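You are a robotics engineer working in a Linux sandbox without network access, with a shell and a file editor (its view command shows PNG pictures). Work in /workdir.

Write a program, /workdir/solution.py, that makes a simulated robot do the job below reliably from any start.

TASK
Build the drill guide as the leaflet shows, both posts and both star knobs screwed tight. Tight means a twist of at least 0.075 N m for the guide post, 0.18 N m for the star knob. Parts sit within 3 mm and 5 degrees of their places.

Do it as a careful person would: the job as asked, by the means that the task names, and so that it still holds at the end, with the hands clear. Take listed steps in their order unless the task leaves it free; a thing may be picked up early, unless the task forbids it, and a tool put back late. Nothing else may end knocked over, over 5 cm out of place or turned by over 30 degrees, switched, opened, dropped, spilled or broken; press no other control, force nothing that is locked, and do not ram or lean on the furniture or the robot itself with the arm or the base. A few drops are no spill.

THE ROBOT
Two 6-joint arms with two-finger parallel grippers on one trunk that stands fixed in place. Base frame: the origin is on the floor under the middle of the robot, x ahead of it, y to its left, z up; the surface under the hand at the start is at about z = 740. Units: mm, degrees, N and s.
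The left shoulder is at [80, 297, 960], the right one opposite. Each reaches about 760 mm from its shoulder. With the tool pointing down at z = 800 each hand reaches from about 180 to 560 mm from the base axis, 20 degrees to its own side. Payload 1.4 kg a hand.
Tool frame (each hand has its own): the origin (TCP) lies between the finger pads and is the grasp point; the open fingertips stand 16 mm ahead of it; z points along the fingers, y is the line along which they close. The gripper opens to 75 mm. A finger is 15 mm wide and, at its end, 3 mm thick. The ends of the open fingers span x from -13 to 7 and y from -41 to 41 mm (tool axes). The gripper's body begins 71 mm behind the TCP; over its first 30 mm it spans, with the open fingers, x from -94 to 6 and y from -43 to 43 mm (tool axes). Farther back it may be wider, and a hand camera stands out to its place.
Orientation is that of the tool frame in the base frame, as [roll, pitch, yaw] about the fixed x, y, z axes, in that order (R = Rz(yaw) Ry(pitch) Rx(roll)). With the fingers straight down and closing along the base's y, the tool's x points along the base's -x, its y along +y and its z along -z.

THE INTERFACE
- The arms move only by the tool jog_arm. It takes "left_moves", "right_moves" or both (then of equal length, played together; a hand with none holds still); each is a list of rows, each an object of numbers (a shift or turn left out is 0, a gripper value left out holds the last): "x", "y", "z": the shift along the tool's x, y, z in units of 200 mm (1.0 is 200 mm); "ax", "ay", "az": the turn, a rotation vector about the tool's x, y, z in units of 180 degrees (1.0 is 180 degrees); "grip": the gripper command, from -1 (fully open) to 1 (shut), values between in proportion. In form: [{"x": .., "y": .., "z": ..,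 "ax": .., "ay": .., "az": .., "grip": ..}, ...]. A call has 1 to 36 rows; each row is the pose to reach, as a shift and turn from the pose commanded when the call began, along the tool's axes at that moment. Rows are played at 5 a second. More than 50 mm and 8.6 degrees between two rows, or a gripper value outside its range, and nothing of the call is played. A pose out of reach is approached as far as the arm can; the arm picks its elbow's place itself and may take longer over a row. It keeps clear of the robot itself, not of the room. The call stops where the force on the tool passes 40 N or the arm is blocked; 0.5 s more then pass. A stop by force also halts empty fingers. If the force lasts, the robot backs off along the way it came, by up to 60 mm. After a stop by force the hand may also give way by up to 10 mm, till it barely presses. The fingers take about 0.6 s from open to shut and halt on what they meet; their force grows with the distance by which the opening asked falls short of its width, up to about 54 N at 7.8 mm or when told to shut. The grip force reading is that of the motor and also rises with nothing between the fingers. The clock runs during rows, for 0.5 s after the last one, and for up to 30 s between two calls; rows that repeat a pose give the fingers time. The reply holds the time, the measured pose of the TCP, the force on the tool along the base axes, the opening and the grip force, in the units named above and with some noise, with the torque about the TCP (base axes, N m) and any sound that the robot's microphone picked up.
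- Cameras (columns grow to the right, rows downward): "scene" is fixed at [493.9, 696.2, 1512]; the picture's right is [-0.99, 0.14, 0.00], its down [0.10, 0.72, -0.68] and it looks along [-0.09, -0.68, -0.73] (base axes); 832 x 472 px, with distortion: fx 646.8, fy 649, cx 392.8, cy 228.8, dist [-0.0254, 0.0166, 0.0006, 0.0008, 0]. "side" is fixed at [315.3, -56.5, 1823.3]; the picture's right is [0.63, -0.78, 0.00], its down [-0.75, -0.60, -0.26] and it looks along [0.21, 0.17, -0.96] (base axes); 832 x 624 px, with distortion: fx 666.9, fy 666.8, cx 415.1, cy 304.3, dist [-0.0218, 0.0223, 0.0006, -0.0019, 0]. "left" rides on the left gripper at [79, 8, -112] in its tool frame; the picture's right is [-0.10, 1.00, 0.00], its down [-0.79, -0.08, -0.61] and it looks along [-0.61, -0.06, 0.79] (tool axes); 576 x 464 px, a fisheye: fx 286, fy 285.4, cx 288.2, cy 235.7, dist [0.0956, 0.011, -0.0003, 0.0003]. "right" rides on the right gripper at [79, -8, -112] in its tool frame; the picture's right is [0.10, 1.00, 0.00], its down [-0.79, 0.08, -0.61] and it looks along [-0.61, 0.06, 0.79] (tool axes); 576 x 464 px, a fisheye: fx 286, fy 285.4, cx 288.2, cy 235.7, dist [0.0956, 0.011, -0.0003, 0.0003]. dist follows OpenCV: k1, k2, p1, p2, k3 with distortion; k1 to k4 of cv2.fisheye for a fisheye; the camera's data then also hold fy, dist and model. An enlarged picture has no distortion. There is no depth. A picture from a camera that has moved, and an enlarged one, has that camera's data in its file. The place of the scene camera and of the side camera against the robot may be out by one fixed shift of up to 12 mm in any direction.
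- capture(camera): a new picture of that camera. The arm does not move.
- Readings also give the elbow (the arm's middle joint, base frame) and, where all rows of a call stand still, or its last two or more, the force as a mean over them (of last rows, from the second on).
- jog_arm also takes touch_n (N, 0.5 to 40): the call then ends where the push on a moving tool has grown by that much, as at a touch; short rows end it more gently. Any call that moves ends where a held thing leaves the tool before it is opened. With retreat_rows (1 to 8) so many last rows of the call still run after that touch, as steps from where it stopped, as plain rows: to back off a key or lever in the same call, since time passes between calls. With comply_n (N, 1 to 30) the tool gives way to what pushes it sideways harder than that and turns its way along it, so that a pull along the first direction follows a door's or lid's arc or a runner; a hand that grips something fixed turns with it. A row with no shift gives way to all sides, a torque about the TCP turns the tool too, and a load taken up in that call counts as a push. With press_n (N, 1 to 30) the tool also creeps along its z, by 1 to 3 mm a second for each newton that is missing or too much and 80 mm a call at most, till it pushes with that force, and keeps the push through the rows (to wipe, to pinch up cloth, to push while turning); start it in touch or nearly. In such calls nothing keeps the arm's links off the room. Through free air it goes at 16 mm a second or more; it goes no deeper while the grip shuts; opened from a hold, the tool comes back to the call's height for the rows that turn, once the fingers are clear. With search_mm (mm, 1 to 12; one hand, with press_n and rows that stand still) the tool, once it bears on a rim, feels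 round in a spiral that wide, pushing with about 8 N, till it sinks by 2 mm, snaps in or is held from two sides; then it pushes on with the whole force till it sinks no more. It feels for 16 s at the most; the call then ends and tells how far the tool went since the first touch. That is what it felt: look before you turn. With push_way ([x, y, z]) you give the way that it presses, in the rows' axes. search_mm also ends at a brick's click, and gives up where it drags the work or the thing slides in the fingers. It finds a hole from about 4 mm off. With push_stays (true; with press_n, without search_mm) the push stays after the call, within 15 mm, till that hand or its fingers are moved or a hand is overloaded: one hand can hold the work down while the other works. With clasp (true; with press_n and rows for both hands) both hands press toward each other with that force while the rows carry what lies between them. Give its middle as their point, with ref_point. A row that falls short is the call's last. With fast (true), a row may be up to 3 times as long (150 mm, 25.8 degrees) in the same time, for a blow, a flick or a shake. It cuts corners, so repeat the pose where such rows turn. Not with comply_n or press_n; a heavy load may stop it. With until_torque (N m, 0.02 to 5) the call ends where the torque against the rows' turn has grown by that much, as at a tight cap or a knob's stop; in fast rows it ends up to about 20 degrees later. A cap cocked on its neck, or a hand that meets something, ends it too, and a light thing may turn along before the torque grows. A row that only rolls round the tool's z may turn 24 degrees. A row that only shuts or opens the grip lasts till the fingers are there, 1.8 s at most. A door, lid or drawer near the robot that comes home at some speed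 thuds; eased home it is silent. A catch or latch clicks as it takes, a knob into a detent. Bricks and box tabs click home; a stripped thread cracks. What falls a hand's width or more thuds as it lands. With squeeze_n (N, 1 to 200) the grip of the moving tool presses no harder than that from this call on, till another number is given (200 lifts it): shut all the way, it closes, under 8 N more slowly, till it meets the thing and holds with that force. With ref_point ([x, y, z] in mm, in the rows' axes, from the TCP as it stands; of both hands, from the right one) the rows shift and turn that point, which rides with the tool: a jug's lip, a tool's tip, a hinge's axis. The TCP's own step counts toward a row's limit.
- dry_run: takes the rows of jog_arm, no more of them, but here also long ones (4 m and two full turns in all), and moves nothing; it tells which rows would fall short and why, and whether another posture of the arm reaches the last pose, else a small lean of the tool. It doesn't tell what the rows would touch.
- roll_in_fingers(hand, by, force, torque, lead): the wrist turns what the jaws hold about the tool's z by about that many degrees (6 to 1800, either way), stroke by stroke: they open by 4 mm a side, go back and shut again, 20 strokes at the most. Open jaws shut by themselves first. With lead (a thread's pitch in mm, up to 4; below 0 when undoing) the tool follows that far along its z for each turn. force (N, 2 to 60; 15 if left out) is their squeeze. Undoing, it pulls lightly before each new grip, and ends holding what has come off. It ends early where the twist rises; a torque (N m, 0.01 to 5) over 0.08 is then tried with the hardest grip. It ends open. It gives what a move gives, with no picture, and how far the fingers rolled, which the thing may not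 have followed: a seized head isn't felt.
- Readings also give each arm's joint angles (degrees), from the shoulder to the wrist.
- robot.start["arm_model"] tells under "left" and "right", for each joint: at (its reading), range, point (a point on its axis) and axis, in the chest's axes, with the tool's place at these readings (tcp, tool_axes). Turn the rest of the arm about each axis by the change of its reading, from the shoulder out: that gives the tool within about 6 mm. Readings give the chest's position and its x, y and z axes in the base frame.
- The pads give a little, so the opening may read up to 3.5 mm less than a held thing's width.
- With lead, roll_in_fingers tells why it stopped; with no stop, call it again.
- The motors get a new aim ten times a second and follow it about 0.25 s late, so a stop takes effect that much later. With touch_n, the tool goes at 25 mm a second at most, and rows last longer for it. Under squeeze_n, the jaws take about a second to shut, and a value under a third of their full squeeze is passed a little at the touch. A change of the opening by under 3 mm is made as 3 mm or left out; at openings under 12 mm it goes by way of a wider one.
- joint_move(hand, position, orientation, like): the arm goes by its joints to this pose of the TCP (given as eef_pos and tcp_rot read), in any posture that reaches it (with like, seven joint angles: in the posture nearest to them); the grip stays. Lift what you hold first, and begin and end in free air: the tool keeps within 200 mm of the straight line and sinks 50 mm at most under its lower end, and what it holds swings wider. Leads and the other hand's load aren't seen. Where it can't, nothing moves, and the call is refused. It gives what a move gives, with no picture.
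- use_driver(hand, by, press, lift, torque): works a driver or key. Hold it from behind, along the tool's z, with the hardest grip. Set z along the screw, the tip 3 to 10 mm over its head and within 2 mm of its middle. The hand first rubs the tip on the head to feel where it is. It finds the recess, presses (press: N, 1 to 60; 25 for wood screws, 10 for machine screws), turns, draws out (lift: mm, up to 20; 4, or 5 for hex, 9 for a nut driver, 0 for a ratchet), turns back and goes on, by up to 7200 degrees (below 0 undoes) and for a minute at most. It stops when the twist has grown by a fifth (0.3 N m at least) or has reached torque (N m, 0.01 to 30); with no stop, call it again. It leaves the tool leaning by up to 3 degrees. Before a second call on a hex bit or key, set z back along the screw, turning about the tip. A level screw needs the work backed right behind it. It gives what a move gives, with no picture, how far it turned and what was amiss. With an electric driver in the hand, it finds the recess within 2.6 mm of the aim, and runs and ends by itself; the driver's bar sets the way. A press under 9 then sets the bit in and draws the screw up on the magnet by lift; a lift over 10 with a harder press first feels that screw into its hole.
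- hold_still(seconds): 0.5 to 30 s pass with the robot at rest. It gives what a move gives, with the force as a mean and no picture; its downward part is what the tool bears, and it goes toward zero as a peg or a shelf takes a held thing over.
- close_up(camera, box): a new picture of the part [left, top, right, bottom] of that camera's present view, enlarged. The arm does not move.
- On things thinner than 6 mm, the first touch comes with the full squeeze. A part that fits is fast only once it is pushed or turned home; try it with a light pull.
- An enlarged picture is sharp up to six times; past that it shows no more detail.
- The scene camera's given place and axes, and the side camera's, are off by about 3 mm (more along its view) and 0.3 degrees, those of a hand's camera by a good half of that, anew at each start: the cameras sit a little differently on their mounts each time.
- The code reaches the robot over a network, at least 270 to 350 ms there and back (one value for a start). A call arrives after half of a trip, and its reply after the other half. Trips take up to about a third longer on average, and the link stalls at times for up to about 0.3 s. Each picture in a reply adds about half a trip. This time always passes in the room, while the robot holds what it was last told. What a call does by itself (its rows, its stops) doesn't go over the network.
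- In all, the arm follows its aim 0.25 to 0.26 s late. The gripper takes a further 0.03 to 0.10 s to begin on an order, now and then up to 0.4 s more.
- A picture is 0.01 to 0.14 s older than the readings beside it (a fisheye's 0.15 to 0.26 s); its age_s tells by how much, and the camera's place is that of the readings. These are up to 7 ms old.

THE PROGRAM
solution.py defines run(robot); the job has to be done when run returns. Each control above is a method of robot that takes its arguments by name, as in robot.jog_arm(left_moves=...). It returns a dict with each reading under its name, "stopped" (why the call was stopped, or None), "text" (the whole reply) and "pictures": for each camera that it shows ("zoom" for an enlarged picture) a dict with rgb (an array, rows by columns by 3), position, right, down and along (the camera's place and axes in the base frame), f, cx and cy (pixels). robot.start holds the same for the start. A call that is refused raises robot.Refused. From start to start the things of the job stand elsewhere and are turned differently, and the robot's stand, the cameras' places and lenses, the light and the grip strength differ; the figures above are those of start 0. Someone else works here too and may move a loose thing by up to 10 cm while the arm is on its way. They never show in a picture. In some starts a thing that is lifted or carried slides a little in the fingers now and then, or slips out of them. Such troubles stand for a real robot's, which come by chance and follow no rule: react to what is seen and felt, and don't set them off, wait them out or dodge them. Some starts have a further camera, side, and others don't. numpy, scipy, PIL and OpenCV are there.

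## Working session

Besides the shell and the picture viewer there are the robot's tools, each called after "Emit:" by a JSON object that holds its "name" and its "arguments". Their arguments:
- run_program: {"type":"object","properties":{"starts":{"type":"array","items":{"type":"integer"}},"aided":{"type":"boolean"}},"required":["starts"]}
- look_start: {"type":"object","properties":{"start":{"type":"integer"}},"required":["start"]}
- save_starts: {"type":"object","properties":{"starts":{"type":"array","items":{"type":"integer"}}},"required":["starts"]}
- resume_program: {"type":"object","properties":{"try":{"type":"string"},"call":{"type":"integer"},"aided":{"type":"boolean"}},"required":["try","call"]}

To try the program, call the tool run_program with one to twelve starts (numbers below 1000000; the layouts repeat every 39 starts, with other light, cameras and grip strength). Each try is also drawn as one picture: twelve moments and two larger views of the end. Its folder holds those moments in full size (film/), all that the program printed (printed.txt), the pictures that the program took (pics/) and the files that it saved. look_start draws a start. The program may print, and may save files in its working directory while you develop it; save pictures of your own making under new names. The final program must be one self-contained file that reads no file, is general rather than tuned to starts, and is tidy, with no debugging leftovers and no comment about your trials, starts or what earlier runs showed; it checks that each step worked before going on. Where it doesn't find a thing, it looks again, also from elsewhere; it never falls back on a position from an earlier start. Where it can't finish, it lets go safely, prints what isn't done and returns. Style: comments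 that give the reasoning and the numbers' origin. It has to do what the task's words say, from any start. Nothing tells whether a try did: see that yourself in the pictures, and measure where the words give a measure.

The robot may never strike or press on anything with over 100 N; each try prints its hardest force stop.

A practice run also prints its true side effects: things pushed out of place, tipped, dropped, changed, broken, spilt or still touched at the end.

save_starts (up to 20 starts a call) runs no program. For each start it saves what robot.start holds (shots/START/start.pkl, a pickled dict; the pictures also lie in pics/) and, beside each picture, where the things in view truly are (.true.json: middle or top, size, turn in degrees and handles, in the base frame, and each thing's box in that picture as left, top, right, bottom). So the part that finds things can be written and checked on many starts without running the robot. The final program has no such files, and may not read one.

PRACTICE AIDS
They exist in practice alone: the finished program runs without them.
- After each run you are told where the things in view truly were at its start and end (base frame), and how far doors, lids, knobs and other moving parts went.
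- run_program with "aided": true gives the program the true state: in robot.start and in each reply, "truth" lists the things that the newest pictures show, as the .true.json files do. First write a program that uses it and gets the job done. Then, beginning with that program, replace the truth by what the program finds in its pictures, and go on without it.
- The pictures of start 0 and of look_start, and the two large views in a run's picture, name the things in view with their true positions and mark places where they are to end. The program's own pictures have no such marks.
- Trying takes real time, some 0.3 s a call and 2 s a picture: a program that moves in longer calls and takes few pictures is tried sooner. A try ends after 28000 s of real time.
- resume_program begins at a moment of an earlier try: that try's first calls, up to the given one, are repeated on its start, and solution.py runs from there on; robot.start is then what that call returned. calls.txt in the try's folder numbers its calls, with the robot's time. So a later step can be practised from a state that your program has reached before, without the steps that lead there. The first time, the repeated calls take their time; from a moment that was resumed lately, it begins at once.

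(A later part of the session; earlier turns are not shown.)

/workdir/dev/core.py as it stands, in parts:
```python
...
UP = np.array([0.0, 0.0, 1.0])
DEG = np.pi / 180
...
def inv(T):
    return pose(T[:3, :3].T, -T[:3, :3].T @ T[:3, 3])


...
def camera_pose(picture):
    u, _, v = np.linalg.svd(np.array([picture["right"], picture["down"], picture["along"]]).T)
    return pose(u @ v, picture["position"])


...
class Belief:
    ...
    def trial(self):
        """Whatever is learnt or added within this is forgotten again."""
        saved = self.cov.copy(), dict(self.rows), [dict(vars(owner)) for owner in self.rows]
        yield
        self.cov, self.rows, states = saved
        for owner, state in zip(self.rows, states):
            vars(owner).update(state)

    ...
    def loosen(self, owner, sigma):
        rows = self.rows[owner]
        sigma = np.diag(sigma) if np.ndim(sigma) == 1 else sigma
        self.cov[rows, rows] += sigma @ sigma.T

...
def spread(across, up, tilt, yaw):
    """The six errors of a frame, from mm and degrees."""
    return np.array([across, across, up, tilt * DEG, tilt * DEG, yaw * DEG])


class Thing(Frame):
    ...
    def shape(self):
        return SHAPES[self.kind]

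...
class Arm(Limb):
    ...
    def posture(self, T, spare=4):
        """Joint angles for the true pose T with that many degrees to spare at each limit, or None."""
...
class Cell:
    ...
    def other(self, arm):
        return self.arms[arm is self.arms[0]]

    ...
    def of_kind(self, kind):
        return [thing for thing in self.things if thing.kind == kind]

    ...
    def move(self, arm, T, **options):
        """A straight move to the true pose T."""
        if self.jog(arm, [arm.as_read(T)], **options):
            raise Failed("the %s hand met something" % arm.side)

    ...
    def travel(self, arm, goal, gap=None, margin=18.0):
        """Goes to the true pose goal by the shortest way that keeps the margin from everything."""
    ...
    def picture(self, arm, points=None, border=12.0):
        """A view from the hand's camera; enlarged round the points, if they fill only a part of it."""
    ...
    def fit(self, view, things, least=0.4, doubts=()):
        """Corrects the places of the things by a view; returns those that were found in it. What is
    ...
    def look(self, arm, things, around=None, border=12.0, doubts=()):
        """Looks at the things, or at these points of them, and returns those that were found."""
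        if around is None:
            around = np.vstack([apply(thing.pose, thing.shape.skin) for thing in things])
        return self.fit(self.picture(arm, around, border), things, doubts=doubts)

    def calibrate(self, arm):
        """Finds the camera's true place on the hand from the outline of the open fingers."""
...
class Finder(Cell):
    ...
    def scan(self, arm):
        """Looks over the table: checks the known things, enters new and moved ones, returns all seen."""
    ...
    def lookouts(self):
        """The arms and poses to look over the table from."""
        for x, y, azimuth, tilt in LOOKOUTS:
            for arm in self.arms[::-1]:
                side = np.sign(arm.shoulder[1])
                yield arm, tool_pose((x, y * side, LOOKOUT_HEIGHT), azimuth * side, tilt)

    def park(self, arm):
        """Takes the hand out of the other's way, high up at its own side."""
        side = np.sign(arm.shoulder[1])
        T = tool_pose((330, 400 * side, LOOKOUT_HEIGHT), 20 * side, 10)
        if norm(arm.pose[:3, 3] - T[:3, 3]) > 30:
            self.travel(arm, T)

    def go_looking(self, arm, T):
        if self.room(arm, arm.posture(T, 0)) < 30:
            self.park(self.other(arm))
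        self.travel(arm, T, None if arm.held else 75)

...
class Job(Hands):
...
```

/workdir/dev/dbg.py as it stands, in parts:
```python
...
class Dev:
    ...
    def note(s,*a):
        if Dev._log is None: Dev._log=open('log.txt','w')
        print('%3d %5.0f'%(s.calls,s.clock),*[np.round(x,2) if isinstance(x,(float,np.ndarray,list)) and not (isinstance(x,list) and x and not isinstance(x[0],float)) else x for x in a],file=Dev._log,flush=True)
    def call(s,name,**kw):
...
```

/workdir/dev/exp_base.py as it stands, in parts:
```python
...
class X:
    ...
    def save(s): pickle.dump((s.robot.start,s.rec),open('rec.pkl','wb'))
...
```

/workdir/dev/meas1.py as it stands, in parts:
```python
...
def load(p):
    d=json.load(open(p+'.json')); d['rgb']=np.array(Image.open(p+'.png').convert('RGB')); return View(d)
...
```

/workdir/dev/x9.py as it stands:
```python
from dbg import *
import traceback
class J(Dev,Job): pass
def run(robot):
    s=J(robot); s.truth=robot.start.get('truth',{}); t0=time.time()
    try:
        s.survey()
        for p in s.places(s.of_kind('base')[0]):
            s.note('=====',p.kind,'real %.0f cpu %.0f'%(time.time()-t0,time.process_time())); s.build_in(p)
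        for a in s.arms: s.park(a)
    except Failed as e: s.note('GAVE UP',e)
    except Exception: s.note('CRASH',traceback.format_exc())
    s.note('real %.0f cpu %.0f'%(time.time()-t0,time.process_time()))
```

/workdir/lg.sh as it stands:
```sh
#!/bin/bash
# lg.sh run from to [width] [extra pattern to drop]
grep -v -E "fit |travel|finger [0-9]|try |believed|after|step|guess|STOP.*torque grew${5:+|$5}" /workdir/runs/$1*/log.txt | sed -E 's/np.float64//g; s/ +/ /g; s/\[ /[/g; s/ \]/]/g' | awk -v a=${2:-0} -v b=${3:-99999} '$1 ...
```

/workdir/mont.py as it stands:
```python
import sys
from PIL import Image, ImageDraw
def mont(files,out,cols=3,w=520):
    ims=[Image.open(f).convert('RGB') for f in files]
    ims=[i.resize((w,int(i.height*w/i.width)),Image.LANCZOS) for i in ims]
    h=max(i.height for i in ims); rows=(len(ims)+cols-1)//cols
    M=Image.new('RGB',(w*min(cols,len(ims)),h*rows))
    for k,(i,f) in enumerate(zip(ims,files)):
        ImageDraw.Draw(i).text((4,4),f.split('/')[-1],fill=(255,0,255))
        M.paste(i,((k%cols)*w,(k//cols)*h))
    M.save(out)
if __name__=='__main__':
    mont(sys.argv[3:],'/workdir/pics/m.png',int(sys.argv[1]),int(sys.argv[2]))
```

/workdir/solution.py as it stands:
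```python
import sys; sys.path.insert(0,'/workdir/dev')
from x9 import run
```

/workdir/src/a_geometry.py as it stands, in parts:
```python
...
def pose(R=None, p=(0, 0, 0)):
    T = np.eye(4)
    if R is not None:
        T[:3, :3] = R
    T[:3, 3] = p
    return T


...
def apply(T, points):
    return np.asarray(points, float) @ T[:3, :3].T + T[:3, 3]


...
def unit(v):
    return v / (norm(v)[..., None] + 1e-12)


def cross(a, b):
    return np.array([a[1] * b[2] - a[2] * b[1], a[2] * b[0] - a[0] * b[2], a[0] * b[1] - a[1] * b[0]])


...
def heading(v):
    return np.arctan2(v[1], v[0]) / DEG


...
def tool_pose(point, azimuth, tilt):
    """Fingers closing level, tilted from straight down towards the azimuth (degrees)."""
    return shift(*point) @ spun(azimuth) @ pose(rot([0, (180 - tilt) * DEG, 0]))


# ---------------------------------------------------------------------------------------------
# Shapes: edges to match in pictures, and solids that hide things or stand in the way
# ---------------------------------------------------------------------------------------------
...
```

```bash
cd /workdir && ./lg.sh 026_start4 470 484 130 "at grasp|closed|seen|lower"; ./lg.sh 026_start4 560 1401 110 "at grasp|closed|seen|lower|stroke|STUCK|down" | awk 'NR<75 || /FAILED|=====|TRUTH|released|plan/' 
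```

```text
478 823 hover [0.64 -0.38 128.41] [0.23 -0.15 0.17] F [-0.7 0.1 -0.4] gap 18.6
479 828 TRUTH moved base [506. 37. 753.] tilt 0 yaw -111.0
479 828 down [0.9 -9.07 125.46] [-2.35 -0.04 0.23] F [-1.29 0.98 6.74] gap 18.6
481 828 checked [1.85 -3.55 125.18] [0.64 0.39 0.09] F [-1.29 0.98 6.74] gap 18.6
482 831 FAILED spring the spring would not go in
567 955 TRUTH moved rest [669. -187. 776.] tilt 0 yaw -88.0
568 955 lifted 10.5 [-2.11 -0.11 -5.97] [2.12 -0.25 0.4 0.42 -0. 0.11]
583 980 hover [-0.87 0.62 98.33] [0.18 0.07 -0.09] F [3.7 4.1 -2.2] gap 10.5
589 988 hover [-0.42 0.6 70.44] [0.12 -0.06 -0.02] F [1.8 3.2 -2.3] gap 10.5
593 995 TRUTH moved bush [507. 36. 765.] tilt 0 yaw -121.0
593 995 checked [-0.03 -0.3 -1.85] [-0.11 0.07 -0.01] F [-2.59 -1.54 0.91] gap 10.5
597 1000 released True [0.26 -1.91 0.48]
597 1000 ===== yoke real 1241 cpu 84
597 1000 plan yoke right -7.57 (36, -40)
613 1026 lifted 71.0 [1.63 0.29 -2.11] [0.27 0.04 1.33 -0.12 -0.07 -0.36]
626 1047 hover [-0.24 0.17 29.39] [-0.15 0.01 0.07] F [2.9 -0.1 -0.1] gap 70.7
629 1050 checked [-2.19 0.49 18.1] [-1. -0.87 -0.32] F [1.14 0.79 4.83] gap 70.7
630 1054 TRUTH moved base [495. 37. 754.] tilt 1 yaw -104.0
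630 1054 TRUTH moved carriage [496. 36. 840.] tilt 1 yaw -104.0
630 1054 TRUTH moved insert [496. 36. 758.] tilt 1 yaw -87.0
630 1054 TRUTH moved bush [496. 36. 766.] tilt 1 yaw -114.0
630 1054 TRUTH moved spring [480. -21. 808.] tilt 1 yaw -59.0
630 1054 TRUTH moved spring [509. 94. 809.] tilt 1 yaw -79.0
630 1054 TRUTH moved post [511. 94. 844.] tilt 1 yaw -25.0
630 1054 TRUTH moved seat [480. -22. 774.] tilt 1 yaw -81.0
630 1054 TRUTH moved seat [510. 95. 775.] tilt 1 yaw -74.0
631 1055 TRUTH moved carriage [500. 36. 841.] tilt 1 yaw -107.0
631 1055 TRUTH moved spring [516. 94. 811.] tilt 1 yaw -82.0
631 1055 TRUTH moved post [518. 93. 846.] tilt 1 yaw -28.0
631 1055 TRUTH moved seat [517. 95. 776.] tilt 1 yaw -77.0
633 1058 TRUTH moved seat [521. 95. 775.] tilt 1 yaw -79.0
634 1059 TRUTH moved spring [520. 95. 809.] tilt 1 yaw -83.0
636 1059 TRUTH moved carriage [502. 39. 839.] tilt 0 yaw -109.0
636 1059 TRUTH moved post [521. 95. 843.] tilt 0 yaw -29.0
647 1074 hover [-1.46 -0.17 29.15] [-0.11 0.18 0.21] F [-4. -3.4 0.5] gap 70.4
650 1077 checked [-1.53 -2.55 28.17] [1.25 1.86 0.03] F [1.43 1.33 6.62] gap 70.4
667 1099 hover [-0.21 0.6 27.74] [0.03 -0.1 -0.23] F [1.7 1.9 0.2] gap 70.4
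670 1102 checked [7.64 -4.04 27.25] [0.95 0.76 0.4] F [1.36 0.91 6.13] gap 70.1
671 1106 FAILED yoke the yoke would not go in
690 1127 hover [-0.61 0.77 27.83] [0.01 0.03 -0.06] F [0.5 0. -0.7] gap 70.1
693 1131 checked [0.03 0.01 0.72] [0.2 0.38 0.32] F [0.72 0.76 3.43] gap 70.1
697 1135 released True [0.2 0.91 0.28]
697 1135 ===== knob real 1548 cpu 102
697 1135 plan knob right -2.38 (28, 240)
715 1164 lifted 27.9 [1. -0.39 -2.1] [1.94 0.04 0.58 -0.08 0.48 0.]
724 1180 hover [0.17 0.15 12.86] [0.24 -0.05 -0.] F [-5. -3.7 -2.7] gap 27.9
727 1182 checked [0.27 0.31 7.36] [0.16 0.08 0.1] F [2.83 1.62 5.04] gap 27.9
731 1187 released True [0.28 7.23 0.21]
731 1187 sweep right 36 90 110
799 1347 TRUTH moved knob [483. -17. 934.] tilt 0 yaw -138.0
868 1492 screwed [0.06 0.64 0.17] [483, -18] z922 t0 y24
868 1492 ===== knob real 2332 cpu 118
868 1492 plan knob right -8.79 (44, 130)
884 1517 lifted 27.6 [0.27 -0.39 -2.35] [-0.43 -0. -0.92 0.12 0.12 0.33]
901 1542 hover [0.06 -1.31 12.51] [-0.2 0.01 -0.09] F [-2.3 -1.8 0.2] gap 24.5
904 1544 checked [-0.54 0.18 12.9] [0.04 0.25 -0.09] F [0.7 0.8 6.18] gap 24.5
917 1561 hover [-0.97 -0.94 13.05] [0.16 0.28 0.19] F [-7.1 -4.9 -0.8] gap 24.5
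920 1563 checked [-1.15 0.58 12.99] [0.77 0.76 0.17] F [0.71 0.99 6.91] gap 24.5
933 1580 hover [0.46 0.18 13.64] [0.16 0.1 0.08] F [1.1 1.7 3.1] gap 24.5
936 1582 checked [-0.73 1.57 12.96] [1.07 0.75 0.14] F [0.03 0.22 7.21] gap 24.5
949 1599 hover [-0.35 -0.33 12.98] [0.07 0.01 0.13] F [-0.1 -0.7 2.8] gap 24.5
952 1601 checked [-1.9 1.35 13.02] [0.95 0.8 0.21] F [-1.07 -0.81 6.42] gap 24.5
965 1618 hover [-0.61 0.26 13.25] [0.13 0.09 0.05] F [-1.6 -0.8 1.7] gap 24.5
968 1620 checked [-2.93 2.68 12.94] [1.14 0.62 0.17] F [-0.54 -0.82 6.48] gap 24.5
979 1635 hover [-0.43 0.1 13.74] [0.22 0.25 -0.02] F [2.3 2.6 2.3] gap 24.5
982 1637 checked [-2.25 2.29 12.99] [1.36 1.13 0.02] F [0.25 0.22 5.48] gap 24.5
989 1646 hover [0.28 -0.11 13.85] [-0.01 0.04 0.05] F [3. 1.9 1.3] gap 24.5
992 1648 checked [-1.22 0.65 12.91] [0.57 0.77 0.06] F [0.73 0.91 6.42] gap 24.5
1005 1666 hover [-0.05 0.02 13.43] [-0.05 -0.06 0.1] F [1.9 -0.7 2.5] gap 24.5
1008 1668 checked [-0.68 1.23 12.98] [0.8 0.38 0.05] F [0.01 0.02 6.4] gap 24.5
1009 1671 FAILED knob the knob would not go in
1027 1692 hover [-0.83 0.26 12.15] [0.42 0.41 -0.19] F [2.5 2. 3.6] gap 24.5
1030 1694 checked [-2.44 0.65 12.9] [0.82 0.82 0.1] F [-0.28 0.05 6.3] gap 24.5
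1038 1705 hover [0.48 0.02 13.95] [0.09 0.24 -0.07] F [2.6 2.1 1.] gap 24.5
1041 1707 checked [-1.12 1.61 13.05] [1.01 1.18 -0.06] F [0.94 1.2 6.6] gap 24.5
1054 1724 hover [0.14 0.31 13.82] [0.44 0.31 -0.16] F [4. 2.8 1.7] gap 24.5
1057 1726 checked [-0.36 2.44 12.96] [1.18 1.01 -0.49] F [1.33 0.93 6.2] gap 24.5
1064 1736 hover [0.13 0.31 13.44] [-0.26 -0.02 0.01] F [0.6 0.9 2.1] gap 24.5
1067 1738 checked [-1.86 0.65 12.99] [0.53 0.3 -0.06] F [-0.42 -0.36 6.67] gap 24.5
1078 1752 FAILED knob the knob would not go in
1180 1872 FAILED knob the knob would not go in
1245 1948 FAILED knob the knob would not go in
1329 2046 FAILED knob the knob would not go in
1352 2072 released True [0.41 6.62 1.66]
1370 2122 TRUTH moved base [503. 42. 757.] tilt 4 yaw -111.0
1370 2122 TRUTH moved carriage [510. 40. 843.] tilt 4 yaw -111.0
1370 2122 TRUTH moved insert [504. 42. 761.] tilt 4 yaw -95.0
1370 2122 TRUTH moved bush [505. 41. 769.] tilt 4 yaw -121.0
1370 2122 TRUTH moved knob [539. 93. 941.] tilt 4 yaw 91.0
1370 2122 TRUTH moved knob [494. -19. 936.] tilt 4 yaw 21.0
1370 2122 TRUTH moved spring [485. -14. 811.] tilt 4 yaw -67.0
1370 2122 TRUTH moved spring [528. 96. 811.] tilt 4 yaw -86.0
1370 2122 TRUTH moved yoke [515. 37. 918.] tilt 4 yaw -112.0
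1370 2122 TRUTH moved post [532. 95. 846.] tilt 4 yaw -32.0
1370 2122 TRUTH moved post [488. -16. 846.] tilt 4 yaw -52.0
1370 2122 TRUTH moved seat [482. -14. 777.] tilt 4 yaw -88.0
1370 2122 TRUTH moved seat [527. 97. 777.] tilt 4 yaw -81.0
1372 2125 TRUTH moved base [503. 48. 760.] tilt 8 yaw -118.0
1372 2125 TRUTH moved carriage [514. 43. 845.] tilt 8 yaw -118.0
1372 2125 TRUTH moved insert [504. 48. 764.] tilt 8 yaw -101.0
1372 2125 TRUTH moved bush [505. 47. 772.] tilt 8 yaw -127.0
1372 2125 TRUTH moved knob [554. 90. 943.] tilt 8 yaw 81.0
1372 2125 TRUTH moved knob [497. -16. 938.] tilt 8 yaw 15.0
1372 2125 TRUTH moved spring [482. -7. 814.] tilt 8 yaw -73.0
1372 2125 TRUTH moved spring [537. 98. 814.] tilt 8 yaw -92.0
1372 2125 TRUTH moved yoke [523. 37. 920.] tilt 8 yaw -118.0
1372 2125 TRUTH moved post [542. 96. 849.] tilt 8 yaw -38.0
1372 2125 TRUTH moved post [486. -11. 849.] tilt 8 yaw -58.0
1372 2125 TRUTH moved seat [478. -6. 780.] tilt 8 yaw -94.0
1372 2125 TRUTH moved seat [534. 100. 780.] tilt 8 yaw -88.0
1374 2127 TRUTH moved knob [549. 92. 942.] tilt 6 yaw 80.0
1374 2127 TRUTH moved knob [493. -13. 937.] tilt 6 yaw 15.0
1374 2127 TRUTH moved yoke [519. 40. 919.] tilt 6 yaw -118.0
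1375 2128 TRUTH moved base [501. 50. 753.] tilt 0 yaw -118.0
1375 2128 TRUTH moved carriage [502. 49. 839.] tilt 0 yaw -118.0
1375 2128 TRUTH moved insert [502. 49. 757.] tilt 0 yaw -100.0
1375 2128 TRUTH moved bush [502. 50. 765.] tilt 0 yaw -128.0
1375 2128 TRUTH moved knob [530. 103. 937.] tilt 0 yaw 85.0
1375 2128 TRUTH moved knob [473. -3. 932.] tilt 0 yaw 15.0
1375 2128 TRUTH moved spring [473. -2. 807.] tilt 0 yaw -71.0
1375 2128 TRUTH moved spring [529. 103. 807.] tilt 0 yaw -94.0
1375 2128 TRUTH moved yoke [501. 49. 914.] tilt 0 yaw -118.0
1375 2128 TRUTH moved post [530. 103. 843.] tilt 0 yaw -39.0
1375 2128 TRUTH moved post [473. -3. 843.] tilt 0 yaw -58.0
1375 2128 TRUTH moved seat [473. -3. 773.] tilt 0 yaw -94.0
1375 2128 TRUTH moved seat [530. 102. 773.] tilt 0 yaw -89.0
1392 2167 TRUTH moved knob [535. 101. 937.] tilt 1 yaw 152.0
1392 2167 TRUTH moved knob [477. -4. 933.] tilt 1 yaw 14.0
1392 2167 TRUTH moved yoke [505. 48. 915.] tilt 1 yaw -119.0
1394 2169 TRUTH moved base [506. 50. 765.] tilt 14 yaw -121.0
1394 2169 TRUTH moved carriage [523. 40. 849.] tilt 14 yaw -121.0
1394 2169 TRUTH moved insert [507. 50. 769.] tilt 14 yaw -104.0
1394 2169 TRUTH moved bush [508. 49. 777.] tilt 14 yaw -130.0
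1394 2169 TRUTH moved knob [573. 80. 944.] tilt 14 yaw 122.0
1394 2169 TRUTH moved knob [511. -22. 939.] tilt 14 yaw 13.0
1394 2169 TRUTH moved spring [486. -6. 818.] tilt 14 yaw -75.0
1394 2169 TRUTH moved spring [546. 96. 818.] tilt 14 yaw -97.0
1394 2169 TRUTH moved yoke [538. 31. 922.] tilt 14 yaw -121.0
1394 2169 TRUTH moved post [554. 91. 853.] tilt 14 yaw -42.0
1394 2169 TRUTH moved post [493. -12. 853.] tilt 14 yaw -62.0
1394 2169 TRUTH moved seat [479. -3. 785.] tilt 14 yaw -97.0
1394 2169 TRUTH moved seat [541. 99. 785.] tilt 14 yaw -92.0
1395 2171 TRUTH moved knob [569. 83. 943.] tilt 12 yaw 118.0
1395 2171 TRUTH moved knob [507. -20. 939.] tilt 12 yaw 12.0
1395 2171 TRUTH moved yoke [534. 33. 922.] tilt 12 yaw -121.0
1397 2173 TRUTH moved post [490. -9. 852.] tilt 12 yaw -62.0
1398 2174 TRUTH moved post [551. 94. 851.] tilt 12 yaw -42.0
1400 2178 TRUTH moved base [514. 55. 753.] tilt 0 yaw -129.0
1400 2178 TRUTH moved carriage [514. 55. 839.] tilt 0 yaw -129.0
1400 2178 TRUTH moved insert [514. 55. 757.] tilt 0 yaw -111.0
1400 2178 TRUTH moved bush [514. 55. 765.] tilt 0 yaw -138.0
1400 2178 TRUTH moved knob [551. 102. 936.] tilt 0 yaw 49.0
1400 2178 TRUTH moved knob [476. 8. 932.] tilt 0 yaw 4.0
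1400 2178 TRUTH moved spring [476. 9. 807.] tilt 0 yaw -82.0
1400 2178 TRUTH moved spring [550. 102. 807.] tilt 0 yaw -104.0
1400 2178 TRUTH moved yoke [513. 54. 914.] tilt 0 yaw -129.0
1400 2178 TRUTH moved post [551. 102. 843.] tilt 0 yaw -49.0
1400 2178 TRUTH moved post [476. 8. 843.] tilt 0 yaw -69.0
1400 2178 TRUTH moved seat [476. 8. 773.] tilt 0 yaw -104.0
1400 2178 TRUTH moved seat [551. 102. 773.] tilt 0 yaw -99.0
1401 2180 TRUTH moved base [526. 54. 753.] tilt 0 yaw -137.0
1401 2180 TRUTH moved carriage [527. 54. 839.] tilt 0 yaw -137.0
1401 2180 TRUTH moved insert [527. 53. 757.] tilt 0 yaw -119.0
1401 2180 TRUTH moved bush [527. 54. 765.] tilt 0 yaw -147.0
1401 2180 TRUTH moved knob [571. 94. 936.] tilt 0 yaw 40.0
1401 2180 TRUTH moved knob [483. 13. 932.] tilt 0 yaw -4.0
1401 2180 TRUTH moved spring [483. 14. 807.] tilt 0 yaw -90.0
1401 2180 TRUTH moved spring [570. 95. 807.] tilt 0 yaw -112.0
1401 2180 TRUTH moved yoke [526. 53. 914.] tilt 0 yaw -137.0
1401 2180 TRUTH moved post [570. 94. 843.] tilt 0 yaw -58.0
1401 2180 TRUTH moved post [482. 13. 843.] tilt 0 yaw -77.0
1401 2180 TRUTH moved seat [483. 13. 773.] tilt 0 yaw -113.0
1401 2180 TRUTH moved seat [571. 95. 773.] tilt 0 yaw -108.0
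1401 2180 FAILED knob the fingers did not close on the knob
```

```bash
cd /workdir && f(){ awk -v a=$2 -v b=$3 '$1>=a && $1<=b' runs/$1/log.txt | grep -E "$4" | sed -E 's/np.float64//g; s/ +/ /g' | cut -c1-150; echo; }; f 026_start0 27 50 "insert|FAIL"; f 026_start4 100 125 "post|FAIL|rack"; f 026_start10 115 130 "post|FAIL|rack"; grep -n "FAILED yoke" runs/026_start7/log.txt; grep -E "yoke (believed|sup.*False)" runs/026_start7/log.txt | sed -E 's/ +/ /g' | cut -c1-130 | head -20
```

```text
 28 33 fit left insert sup 0.65 n 141 sur 1.3 col 0.97 True
 30 33 fit left insert sup 0.72 n 392 sur 1.5 col 0.97 True
 32 37 fit left insert sup 0.73 n 392 sur 1.4 col 0.98 True
 35 40 fit left insert sup 0.24 n 388 sur 1.5 col 0.95 False
 36 43 FAILED insert the insert is no longer where it was
 38 45 fit left insert sup 0.63 n 57 sur 1.7 col 0.69 True
 39 45 plan insert left -0.27 (10, 280)
 41 50 fit left insert sup 0.63 n 137 sur 0.3 col 0.96 True
 42 50 fit left insert sup 0.72 n 391 sur 4.4 col 0.95 True
 44 54 fit left insert sup 0.74 n 392 sur 1.5 col 0.97 True
 49 60 fit left insert sup 0.71 n 392 sur 4.8 col 0.97 True
 49 60 insert believed [488.8 172.22 751.92] foot 739.9 lean 0.0 true [495. 184. 752.] [740. 764.] 0 -59.0

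103 139 ===== post real 193 cpu 23
103 139 plan post left -12.73 (52, 100)
106 148 fit left rack sup 0.69 n 215 sur 1.7 col 1.00 True
106 148 fit left post sup 0.71 n 182 sur 1.6 col 1.00 True
106 148 fit left post sup 0.60 n 161 sur 0.8 col 1.00 True
109 148 fit left post sup 0.72 n 232 sur 1.9 col 1.00 True
112 154 fit left post sup 0.76 n 245 sur 7.4 col 1.00 False
113 156 FAILED post the post is no longer where it was
115 159 fit left rack sup 0.70 n 99 sur 1.7 col 1.00 True
115 159 fit left post sup 0.63 n 77 sur 0.7 col 1.00 True
115 159 fit left post sup 0.58 n 74 sur 0.2 col 1.00 True
116 159 plan post left -12.74 (52, 100)
118 165 fit left rack sup 0.70 n 215 sur 2.8 col 1.00 True
118 165 fit left post sup 0.74 n 177 sur 1.4 col 1.00 True
118 165 fit left post sup 0.63 n 157 sur 0.9 col 1.00 True
121 165 fit left post sup 0.72 n 236 sur 0.8 col 1.00 True
123 170 fit left post sup 0.76 n 245 sur 1.1 col 1.00 True

120 141 fit left post sup 0.77 n 255 sur 1.2 col 1.00 True
124 152 fit left post sup 0.75 n 294 sur 7.7 col 1.00 False
125 154 FAILED post the post is no longer where it was
127 156 fit left rack sup 0.64 n 105 sur 1.6 col 1.00 True
127 156 fit left post sup 0.75 n 42 sur 1.4 col 1.00 True
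127 156 fit left post sup 0.77 n 84 sur 0.9 col 1.00 True
127 156 plan post left -5.14 (36, 70)
129 161 fit left rack sup 0.57 n 174 sur 0.7 col 1.00 True
129 161 fit left post sup 0.76 n 170 sur 0.7 col 1.00 True
129 161 fit left post sup 0.70 n 181 sur 0.6 col 1.00 True

1119:609  1076 FAILED yoke the yoke is no longer where it was
 6 2 yoke believed [ 460.25 -253.27 748.03] foot 740.0 lean 0.0 true [ 443. -251. 748.] [740. 756.] 0 -67.0
608 1074 fit right yoke sup 0.08 n 805 sur 0.4 col 0.17 False
611 1080 fit right yoke sup 0.09 n 153 sur 0.2 col 0.30 False
612 1080 yoke believed [ 408.92 -211.43 748.01] foot 740.0 lean 0.0 true [ 388. -217. 748.] [740. 756.] 0 -67.0
624 1098 yoke believed [ 408.01 -212.14 748.05] foot 740.0 lean 0.0 true [ 388. -217. 748.] [740. 756.] 0 -67.0
627 1102 yoke believed [ 407.47 -214.55 791.97] foot 784.0 lean 0.3 true [ 387. -218. 792.] [784. 800.] 0 -67.0
647 1133 yoke believed [432.88 -25.18 942.67] foot 934.7 lean 0.3 true [417. -31. 942.] [934. 950.] 0 -119.0
650 1136 yoke believed [432.63 -25.1 914.77] foot 906.8 lean 0.2 true [416. -30. 914.] [906. 922.] 0 -119.0
654 1142 yoke believed [432.74 -25.3 914.81] foot 906.8 lean 0.5 true [416. -30. 914.] [906. 922.] 0 -119.0
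983 1876 fit right yoke sup 0.22 n 655 sur 1.3 col 0.84 False
984 1876 fit left yoke sup 0.24 n 442 sur 4.1 col 0.81 False
```

```bash
cd /workdir && ls runs/026_start0/ov | sed -n '28,42p' | tr '\n' ' '; python3 mont.py 3 1500 runs/026_start0/ov/0032* runs/026_start0/ov/0035* runs/026_start0/ov/0049* runs/026_start4/ov/0109* runs/026_start4/ov/0112* runs/026_start10/ov/0124*; sed -n '30,36p' runs/026_start0/calls.txt; ls runs/026_start0/pics | sed -n '50,60p'
```

```text
0018_l8.jpg 0018_l9.jpg 0019_l0.jpg 0019_l1.jpg 0020_l2.jpg 0020_l3.jpg 0022_r4.jpg 0024_l5.jpg 0025_l6.jpg 0028_l7.jpg 0029_l8.jpg 0030_l9.jpg 0032_l0.jpg 0035_l1.jpg 0038_l2.jpg 30 35.2 s close_up
31 37.0 s jog_arm
32 37.3 s close_up
33 39.1 s jog_arm
34 40.3 s jog_arm
35 40.6 s close_up
36 42.6 s jog_arm
029_zoom.png
033_left.json
033_left.png
034_zoom.json
034_zoom.png
035_zoom.json
035_zoom.png
038_zoom.json
038_zoom.png
041_zoom.json
041_zoom.png
```

View /workdir/pics/m.png

```text
read_image /workdir/pics/m.png failed: ret.returncode=1, ret.stderr=b'convert: the picture is 4500x3000 pixels; each side may be at most 4096\n'
```

```bash
cd /workdir && python3 mont.py 3 450 runs/026_start0/ov/0032* runs/026_start0/ov/0035* runs/026_start0/ov/0049* runs/026_start4/ov/0109* runs/026_start4/ov/0112* runs/026_start10/ov/0124*
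```

```text
(no output)
```

View /workdir/pics/m.png

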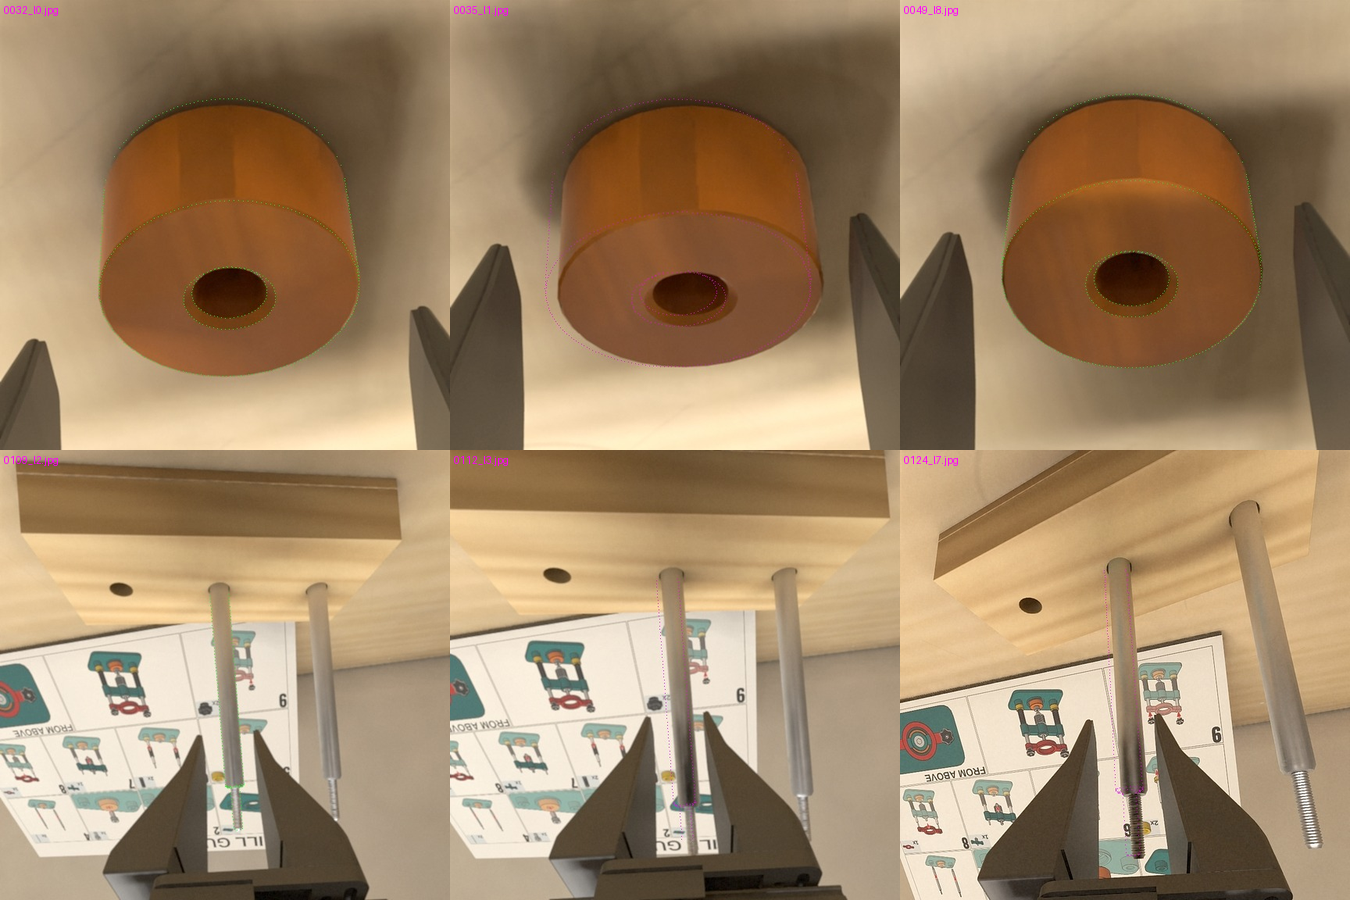

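```bash
cd /workdir && cat > dev/x10.py <<'EOF'
from dbg import *
class J(Dev,Job): DRAW=False
def run(robot):
    s=J(robot); s.truth=robot.start['truth']
    out=[]
    arm=s.arms[0]; arm2=s.arms[1]
    for i,(a,T) in enumerate(s.lookouts()):
        if i>=2: break
        s.go_looking(a,T); s.calibrate(a); s.scan(a)
    base=s.of_kind('base')[0]
    for arm,tilt in ((s.arms[0],10),(s.arms[1],40)):
        s.park(s.other(arm))
        p=base.pose[:3,3]+[0,0,70]
        az=heading(p-arm.shoulder)
        T0=tool_pose(p,az,tilt)
        s.travel(arm,T0,75); s.look(arm,[base]); s.move(arm,T0); s.look(arm,[base])
        rad=unit((p-arm.shoulder)*[1,1,0]); lat=cross(UP,rad)
        A=np.array([rad,lat,UP])
        pt=np.zeros(3)+[0,0,16]
        for name,way in (('lat',lat),('rad',rad),('up',UP)):
            for d in [1.2]*5+[-1.2]*9+[1.2]*4+([0]*0):
                rows=inv(arm.read)[:3,:3]@(way*d)/200
                s.call('jog_arm',**{arm.side+'_moves':[dict(x=rows[0],y=rows[1],z=rows[2])]*2})
                v=s.picture(arm,apply(base.pose,base.shape.skin))
                with s.belief.trial():
                    s.belief.loosen(base,spread(4,4,0.02,1))
                    P0=apply(base.pose,pt)
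                    f=s.fit(v,[base])
                    rel=apply(inv(arm.pose)@base.pose,pt)
                out.append((arm.side,tilt,name,d,A@arm.read[:3,3],arm.q/DEG,A@(apply(arm.pose,rel)-P0),bool(f)))
                s.note(arm.side,tilt,name,d,A@(arm.read[:3,3]-p),arm.q/DEG,'unseen',-out[-1][6],bool(f))
        arm.aim=arm.read
    pickle.dump(out,open('play.pkl','wb'))
EOF
sed -i 's/^from x[0-9]* import run/from x10 import run/' solution.py
```

```text
(no output)
```

Emit:
{"name": "run_program", "arguments": {"starts": [4,0], "aided": true}}

```text
start 4: the program ran to its end; ended at 248 s after 246 calls; force stops 0; side effects: none; picture: runs/027_start4/film.png
truly, at the start (base frame, mm): drill guide base middle [502.0, 37.0, 753.0], turned -110.0 degrees; centre insert middle [556.0, 183.0, 752.0], turned -76.0 degrees; drill bush middle [680.0, 116.0, 770.0], turned -106.0 degrees; spring seat middle [472.0, 260.0, 747.0], turned -76.0 degrees; return spring middle [397.0, 219.0, 767.0], turned -61.0 degrees; spring seat middle [505.0, 337.0, 747.0], turned -55.0 degrees; return spring middle [588.0, 292.0, 767.0], turned -63.0 degrees; chuck carriage middle [677.0, -186.0, 806.0], turned -88.0 degrees; top yoke middle [402.0, -175.0, 748.0], turned -71.0 degrees; guide post middle [714.0, 237.0, 836.0], turned -16.0 degrees; star knob middle [556.0, -267.0, 750.0], turned 10.0 degrees; guide post middle [696.0, 174.0, 836.0], turned -16.0 degrees; star knob middle [509.0, -367.0, 750.0], turned 20.0 degrees
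truly, at the end (base frame, mm): drill guide base middle [502.0, 37.0, 753.0], turned -110.0 degrees; centre insert middle [556.0, 183.0, 752.0], turned -76.0 degrees; drill bush middle [680.0, 116.0, 770.0], turned -106.0 degrees; spring seat middle [472.0, 260.0, 747.0], turned -76.0 degrees; return spring middle [397.0, 219.0, 767.0], turned -61.0 degrees; spring seat middle [505.0, 337.0, 747.0], turned -55.0 degrees; return spring middle [588.0, 292.0, 767.0], turned -63.0 degrees; chuck carriage middle [677.0, -186.0, 806.0], turned -88.0 degrees; top yoke middle [402.0, -175.0, 748.0], turned -71.0 degrees; guide post middle [714.0, 237.0, 836.0], turned -16.0 degrees; star knob middle [556.0, -267.0, 750.0], turned 10.0 degrees; guide post middle [696.0, 174.0, 836.0], turned -16.0 degrees; star knob middle [509.0, -367.0, 750.0], turned 20.0 degrees; post rack middle [696.0, 174.0, 757.0], turned -106.0 degrees; carriage rest middle [677.0, -186.0, 776.0], turned -88.0 degrees; drill guide leaflet middle [877.0, 20.0, 873.0], turned -90.0 degrees

start 0: the program ran to its end; ended at 238 s after 246 calls; force stops 0; side effects: none; picture: runs/027_start0/film.png
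truly, at the start (base frame, mm): drill guide base middle [474.0, 3.0, 753.0], turned -98.0 degrees; centre insert middle [495.0, 184.0, 752.0], turned -59.0 degrees; drill bush middle [682.0, 202.0, 770.0], turned -81.0 degrees; spring seat middle [429.0, 233.0, 747.0], turned -120.0 degrees; return spring middle [371.0, 208.0, 767.0], turned -65.0 degrees; spring seat middle [440.0, 293.0, 747.0], turned -62.0 degrees; return spring middle [362.0, 322.0, 767.0], turned -71.0 degrees; chuck carriage middle [700.0, -139.0, 806.0], turned -65.0 degrees; top yoke middle [442.0, -204.0, 748.0], turned -111.0 degrees; guide post middle [664.0, 325.0, 836.0], turned 9.0 degrees; star knob middle [541.0, -185.0, 750.0], turned 31.0 degrees; guide post middle [673.0, 261.0, 836.0], turned 9.0 degrees; star knob middle [506.0, -314.0, 750.0], turned 0.0 degrees; post rack middle [673.0, 261.0, 757.0], turned -81.0 degrees
truly, at the end (base frame, mm): drill guide base middle [474.0, 3.0, 753.0], turned -98.0 degrees; centre insert middle [495.0, 184.0, 752.0], turned -59.0 degrees; drill bush middle [682.0, 202.0, 770.0], turned -81.0 degrees; spring seat middle [429.0, 233.0, 747.0], turned -120.0 degrees; return spring middle [371.0, 208.0, 767.0], turned -65.0 degrees; spring seat middle [440.0, 293.0, 747.0], turned -62.0 degrees; return spring middle [362.0, 322.0, 767.0], turned -71.0 degrees; chuck carriage middle [700.0, -139.0, 806.0], turned -65.0 degrees; top yoke middle [442.0, -204.0, 748.0], turned -111.0 degrees; guide post middle [664.0, 325.0, 836.0], turned 9.0 degrees; star knob middle [541.0, -185.0, 750.0], turned 31.0 degrees; guide post middle [673.0, 261.0, 836.0], turned 9.0 degrees; star knob middle [506.0, -314.0, 750.0], turned 0.0 degrees;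 carriage rest middle [700.0, -139.0, 776.0], turned -65.0 degrees; post rack middle [673.0, 261.0, 757.0], turned -81.0 degrees; drill guide leaflet middle [884.0, 17.0, 873.0], turned -90.0 degrees
```

```bash
cd /workdir && cat > dev/play1.py <<'EOF'
import pickle,sys,numpy as np
from PIL import Image,ImageDraw
np.set_printoptions(suppress=True,linewidth=200,precision=2)
img=Image.new('RGB',(1500,1000),'white'); d=ImageDraw.Draw(img)
row=0
for st in (4,0):
    out=pickle.load(open(f'runs/027_start{st}/play.pkl','rb'))
    for side in ('left','right'):
        o=[x for x in out if x[0]==side]
        y0=125+250*row; row+=1
        rd=np.array([x[4] for x in o]); rd-=rd[0]; un=-np.array([x[6] for x in o]); un-=un[0]
        cmd=np.cumsum([[x[3]*(x[2]==n) for n in('rad','lat','up')] for x in o],0); cmd-=cmd[0]
        d.text((5,y0-115),f'start {st} {side}: left half: cmd(thin)/read(thick); right half: unseen (x3). red rad, green lat, blue up',fill='black')
        for k in range(-10,11,2): d.line([(0,y0-10*k),(740,y0-10*k)],fill=(230,230,230))
        for k in range(-3,4): d.line([(760,y0-30*k),(1500,y0-30*k)],fill=(230,230,230))
        for j,c in enumerate(('red','green','blue')):
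            d.line([(10+13*i,y0-10*v) for i,v in enumerate(cmd[:,j])],fill=c,width=1)
            d.line([(10+13*i,y0-10*v) for i,v in enumerate(rd[:,j])],fill=c,width=3)
            d.line([(770+13*i,y0-30*v) for i,v in enumerate(un[:,j])],fill=c,width=3)
        if st==4: 
            for x,u in list(zip(o,un))[:18]: print(side,x[3],x[5],u)
img.save('pics/m.png')
EOF
python3 dev/play1.py
```

```text
left 1.2 [30.3 76.2 21.2 75.7 90.6 -3.5] [0. 0. 0.]
left 1.2 [30.2 76.8 19.7 76.3 90.6 -3.6] [0.31 0.84 0.61]
left 1.2 [30.  76.7 19.5 76.3 90.6 -3.8] [0.62 0.31 0.5 ]
left 1.2 [29.9 76.7 19.5 76.4 90.6 -3.9] [0.69 0.3  0.47]
left 1.2 [29.7 76.2 20.2 76.1 90.6 -4. ] [0.21 0.28 0.35]
left -1.2 [29.8 75.9 20.8 75.6 90.6 -4. ] [0.91 1.01 1.92]
left -1.2 [29.9 76.2 20.  76.1 90.6 -4. ] [-0.88  1.85 -1.08]
left -1.2 [30.  76.2 20.1 76.1 90.6 -4. ] [0.3  2.76 0.64]
left -1.2 [30.1 75.9 20.8 75.8 90.6 -3.9] [0.04 2.83 0.41]
left -1.2 [30.3 75.7 21.1 75.5 90.6 -3.8] [0.61 2.84 0.59]
left -1.2 [30.4 75.9 20.7 75.7 90.6 -3.7] [0.49 2.88 0.68]
left -1.2 [30.4 76.  20.6 75.8 90.6 -3.7] [0.36 2.91 0.7 ]
left -1.2 [30.6 76.3 20.1 76.2 90.6 -3.5] [0.48 2.85 0.39]
left -1.2 [30.8 76.5 19.1 76.6 90.6 -3.3] [1.32 3.12 1.45]
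left 1.2 [30.7 76.5 19.  76.6 90.6 -3.3] [1.41 1.97 1.06]
left 1.2 [30.7 76.5 19.2 76.6 90.6 -3.3] [1.   0.99 0.95]
left 1.2 [30.5 76.2 20.3 76.1 90.6 -3.4] [0.28 0.38 0.5 ]
left 1.2 [30.5 75.6 21.5 75.4 90.6 -3.4] [0.03 0.25 0.54]
right 1.2 [37.8 45.2 87.5  5.4 89.9 -1.6] [0. 0. 0.]
right 1.2 [38.  45.1 87.6  5.4 90.  -1.6] [ 0.14 -1.17 -0.17]
right 1.2 [38.  45.1 87.6  5.4 90.  -1.6] [ 0.19 -1.11 -0.19]
right 1.2 [38.  45.1 87.5  5.4 90.  -1.6] [ 0.2  -1.33  0.05]
right 1.2 [38.2 45.1 87.5  5.4 90.  -1.5] [ 0.3  -1.59  0.24]
right -1.2 [38.1 45.1 87.7  5.4 90.  -1.5] [ 0.24 -0.62 -0.1 ]
right -1.2 [38.  45.1 87.7  5.3 90.  -1.5] [0.08 0.87 0.12]
right -1.2 [37.8 45.1 87.7  5.3 89.9 -1.6] [0.07 1.27 0.15]
right -1.2 [37.7 45.1 87.7  5.3 89.9 -1.7] [ 0.16  1.14 -0.04]
right -1.2 [37.5 45.  87.7  5.3 89.8 -1.8] [ 0.23  0.91 -0.12]
right -1.2 [37.3 45.  87.8  5.3 89.7 -1.9] [0.4  1.   0.22]
right -1.2 [37.2 44.9 88.1  5.1 89.6 -2. ] [0.48 0.98 0.06]
right -1.2 [37.2 44.9 88.1  5.1 89.6 -2. ] [0.44 1.02 0.28]
right -1.2 [37.  44.9 87.9  5.1 89.4 -2.2] [0.44 1.23 0.2 ]
right 1.2 [37.2 44.9 87.9  5.  89.5 -2.2] [ 0.46 -0.79  0.43]
right 1.2 [37.3 44.9 87.9  5.  89.5 -2.2] [ 0.43 -1.34  0.3 ]
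right 1.2 [37.3 44.9 87.9  5.  89.5 -2.2] [ 0.23 -1.31  0.36]
right 1.2 [37.4 44.9 87.9  5.  89.5 -2.1] [ 0.41 -1.57  0.04]
```

View /workdir/pics/m.png

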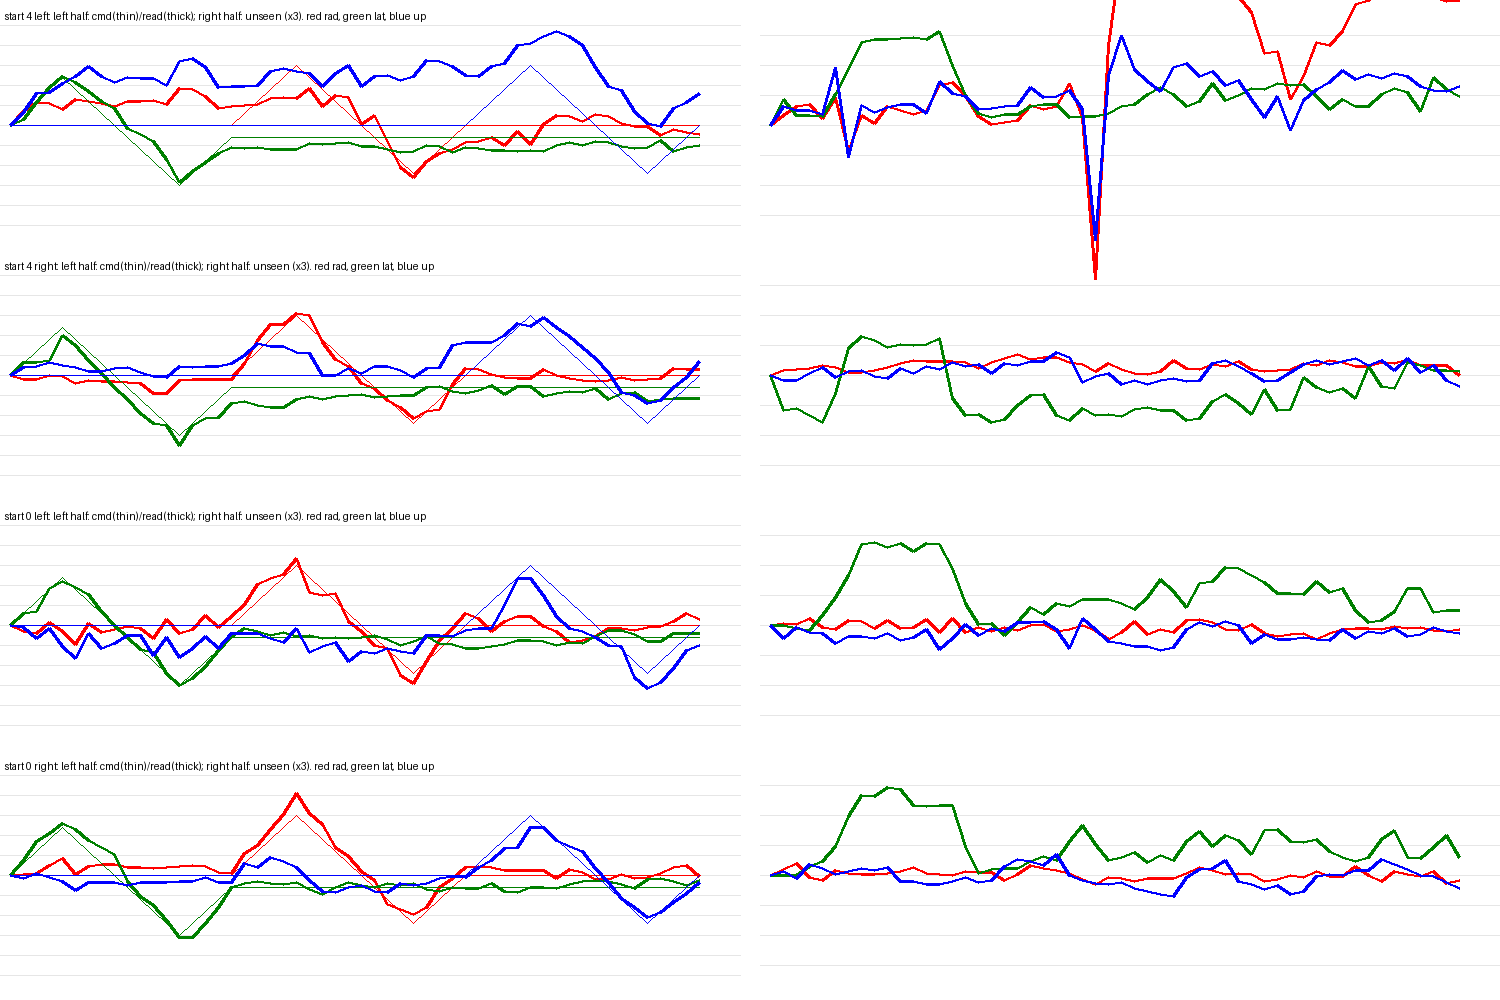

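```bash
cd /workdir && cat > dev/reach2.py <<'EOF'
from dbg import *
import json
st=pickle.load(open('shots/0/start.pkl','rb'))
class R: start=st
s=Job(R); arm=s.arms[0]
print(arm.limits/DEG, arm.shoulder)
for z in (760,800,900,940,1000,1050):
    row=[]
    for tilt in (0,10,20,28,36,44,52):
        ok=[r for r in range(150,760,5) if (q:=arm.posture(tool_pose((arm.shoulder[0]+r,arm.shoulder[1],z),0,tilt))) is not None]
        good=[r for r in ok if arm.posture(tool_pose((arm.shoulder[0]+r,arm.shoulder[1],z),0,tilt))[2]>50*DEG]
        row.append('%d:%s-%s(%s)'%(tilt,min(ok or [0]),max(ok or [0]),max(good or [0])))
    print(z,' '.join(row))
# table edge from the scene pictures
for n in (0,1,4,7):
    p=pickle.load(open(f'shots/{n}/start.pkl','rb'))['pictures']
    c='side' if 'side' in p else 'scene'; p=p[c]; T=camera_pose(p)
    xs,ys=np.meshgrid(np.arange(1000,50,-2.),np.arange(700,-700,-2.),indexing='ij')
    P=apply(inv(T),np.c_[xs.ravel(),ys.ravel(),0*xs.ravel()+740]); uv=P[:,:2]/P[:,2:]*p['f']+[p['cx'],p['cy']]
    im=cv2.remap(p['rgb'],np.float32(uv).reshape(*xs.shape,2),None,cv2.INTER_LINEAR)
    for x in range(100,1000,100): cv2.line(im,(0,(1000-x)//2),(700,(1000-x)//2),(0,255,0)); cv2.putText(im,str(x),(2,(1000-x)//2-2),0,.4,(255,0,0))
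    for y in range(-600,700,200): cv2.line(im,((700-y)//2,0),((700-y)//2,475),(0,255,0))
    cv2.imwrite(f'pics/top{n}.png',im[...,::-1])
EOF
python3 dev/reach2.py && python3 mont.py 2 700 pics/top0.png pics/top1.png pics/top4.png pics/top7.png
```

```text
[[-148.  173.]
 [ -88.  118.]
 [   2.  175.]
 [ -88.   88.]
 [   2.  178.]
 [-118.  118.]] [ 60.1 300.1 919.1]
760 0:150-480(465) 10:150-520(505) 20:155-565(545) 28:195-595(580) 36:230-630(615) 44:260-660(645) 52:285-685(670)
800 0:150-475(460) 10:150-515(500) 20:150-560(540) 28:170-590(575) 36:210-625(610) 44:250-655(640) 52:285-685(670)
900 0:150-445(430) 10:150-485(470) 20:150-530(515) 28:150-565(550) 36:150-605(585) 44:150-640(620) 52:155-670(655)
940 0:150-410(410) 10:150-470(450) 20:150-515(495) 28:150-550(535) 36:150-590(570) 44:150-625(610) 52:150-660(645)
1000 0:150-320(320) 10:150-420(415) 20:150-480(460) 28:150-515(500) 36:150-555(540) 44:150-595(580) 52:150-635(615)
1050 0:0-0(0) 10:200-315(315) 20:150-435(420) 28:150-480(460) 36:150-525(505) 44:150-565(545) 52:150-605(590)
```

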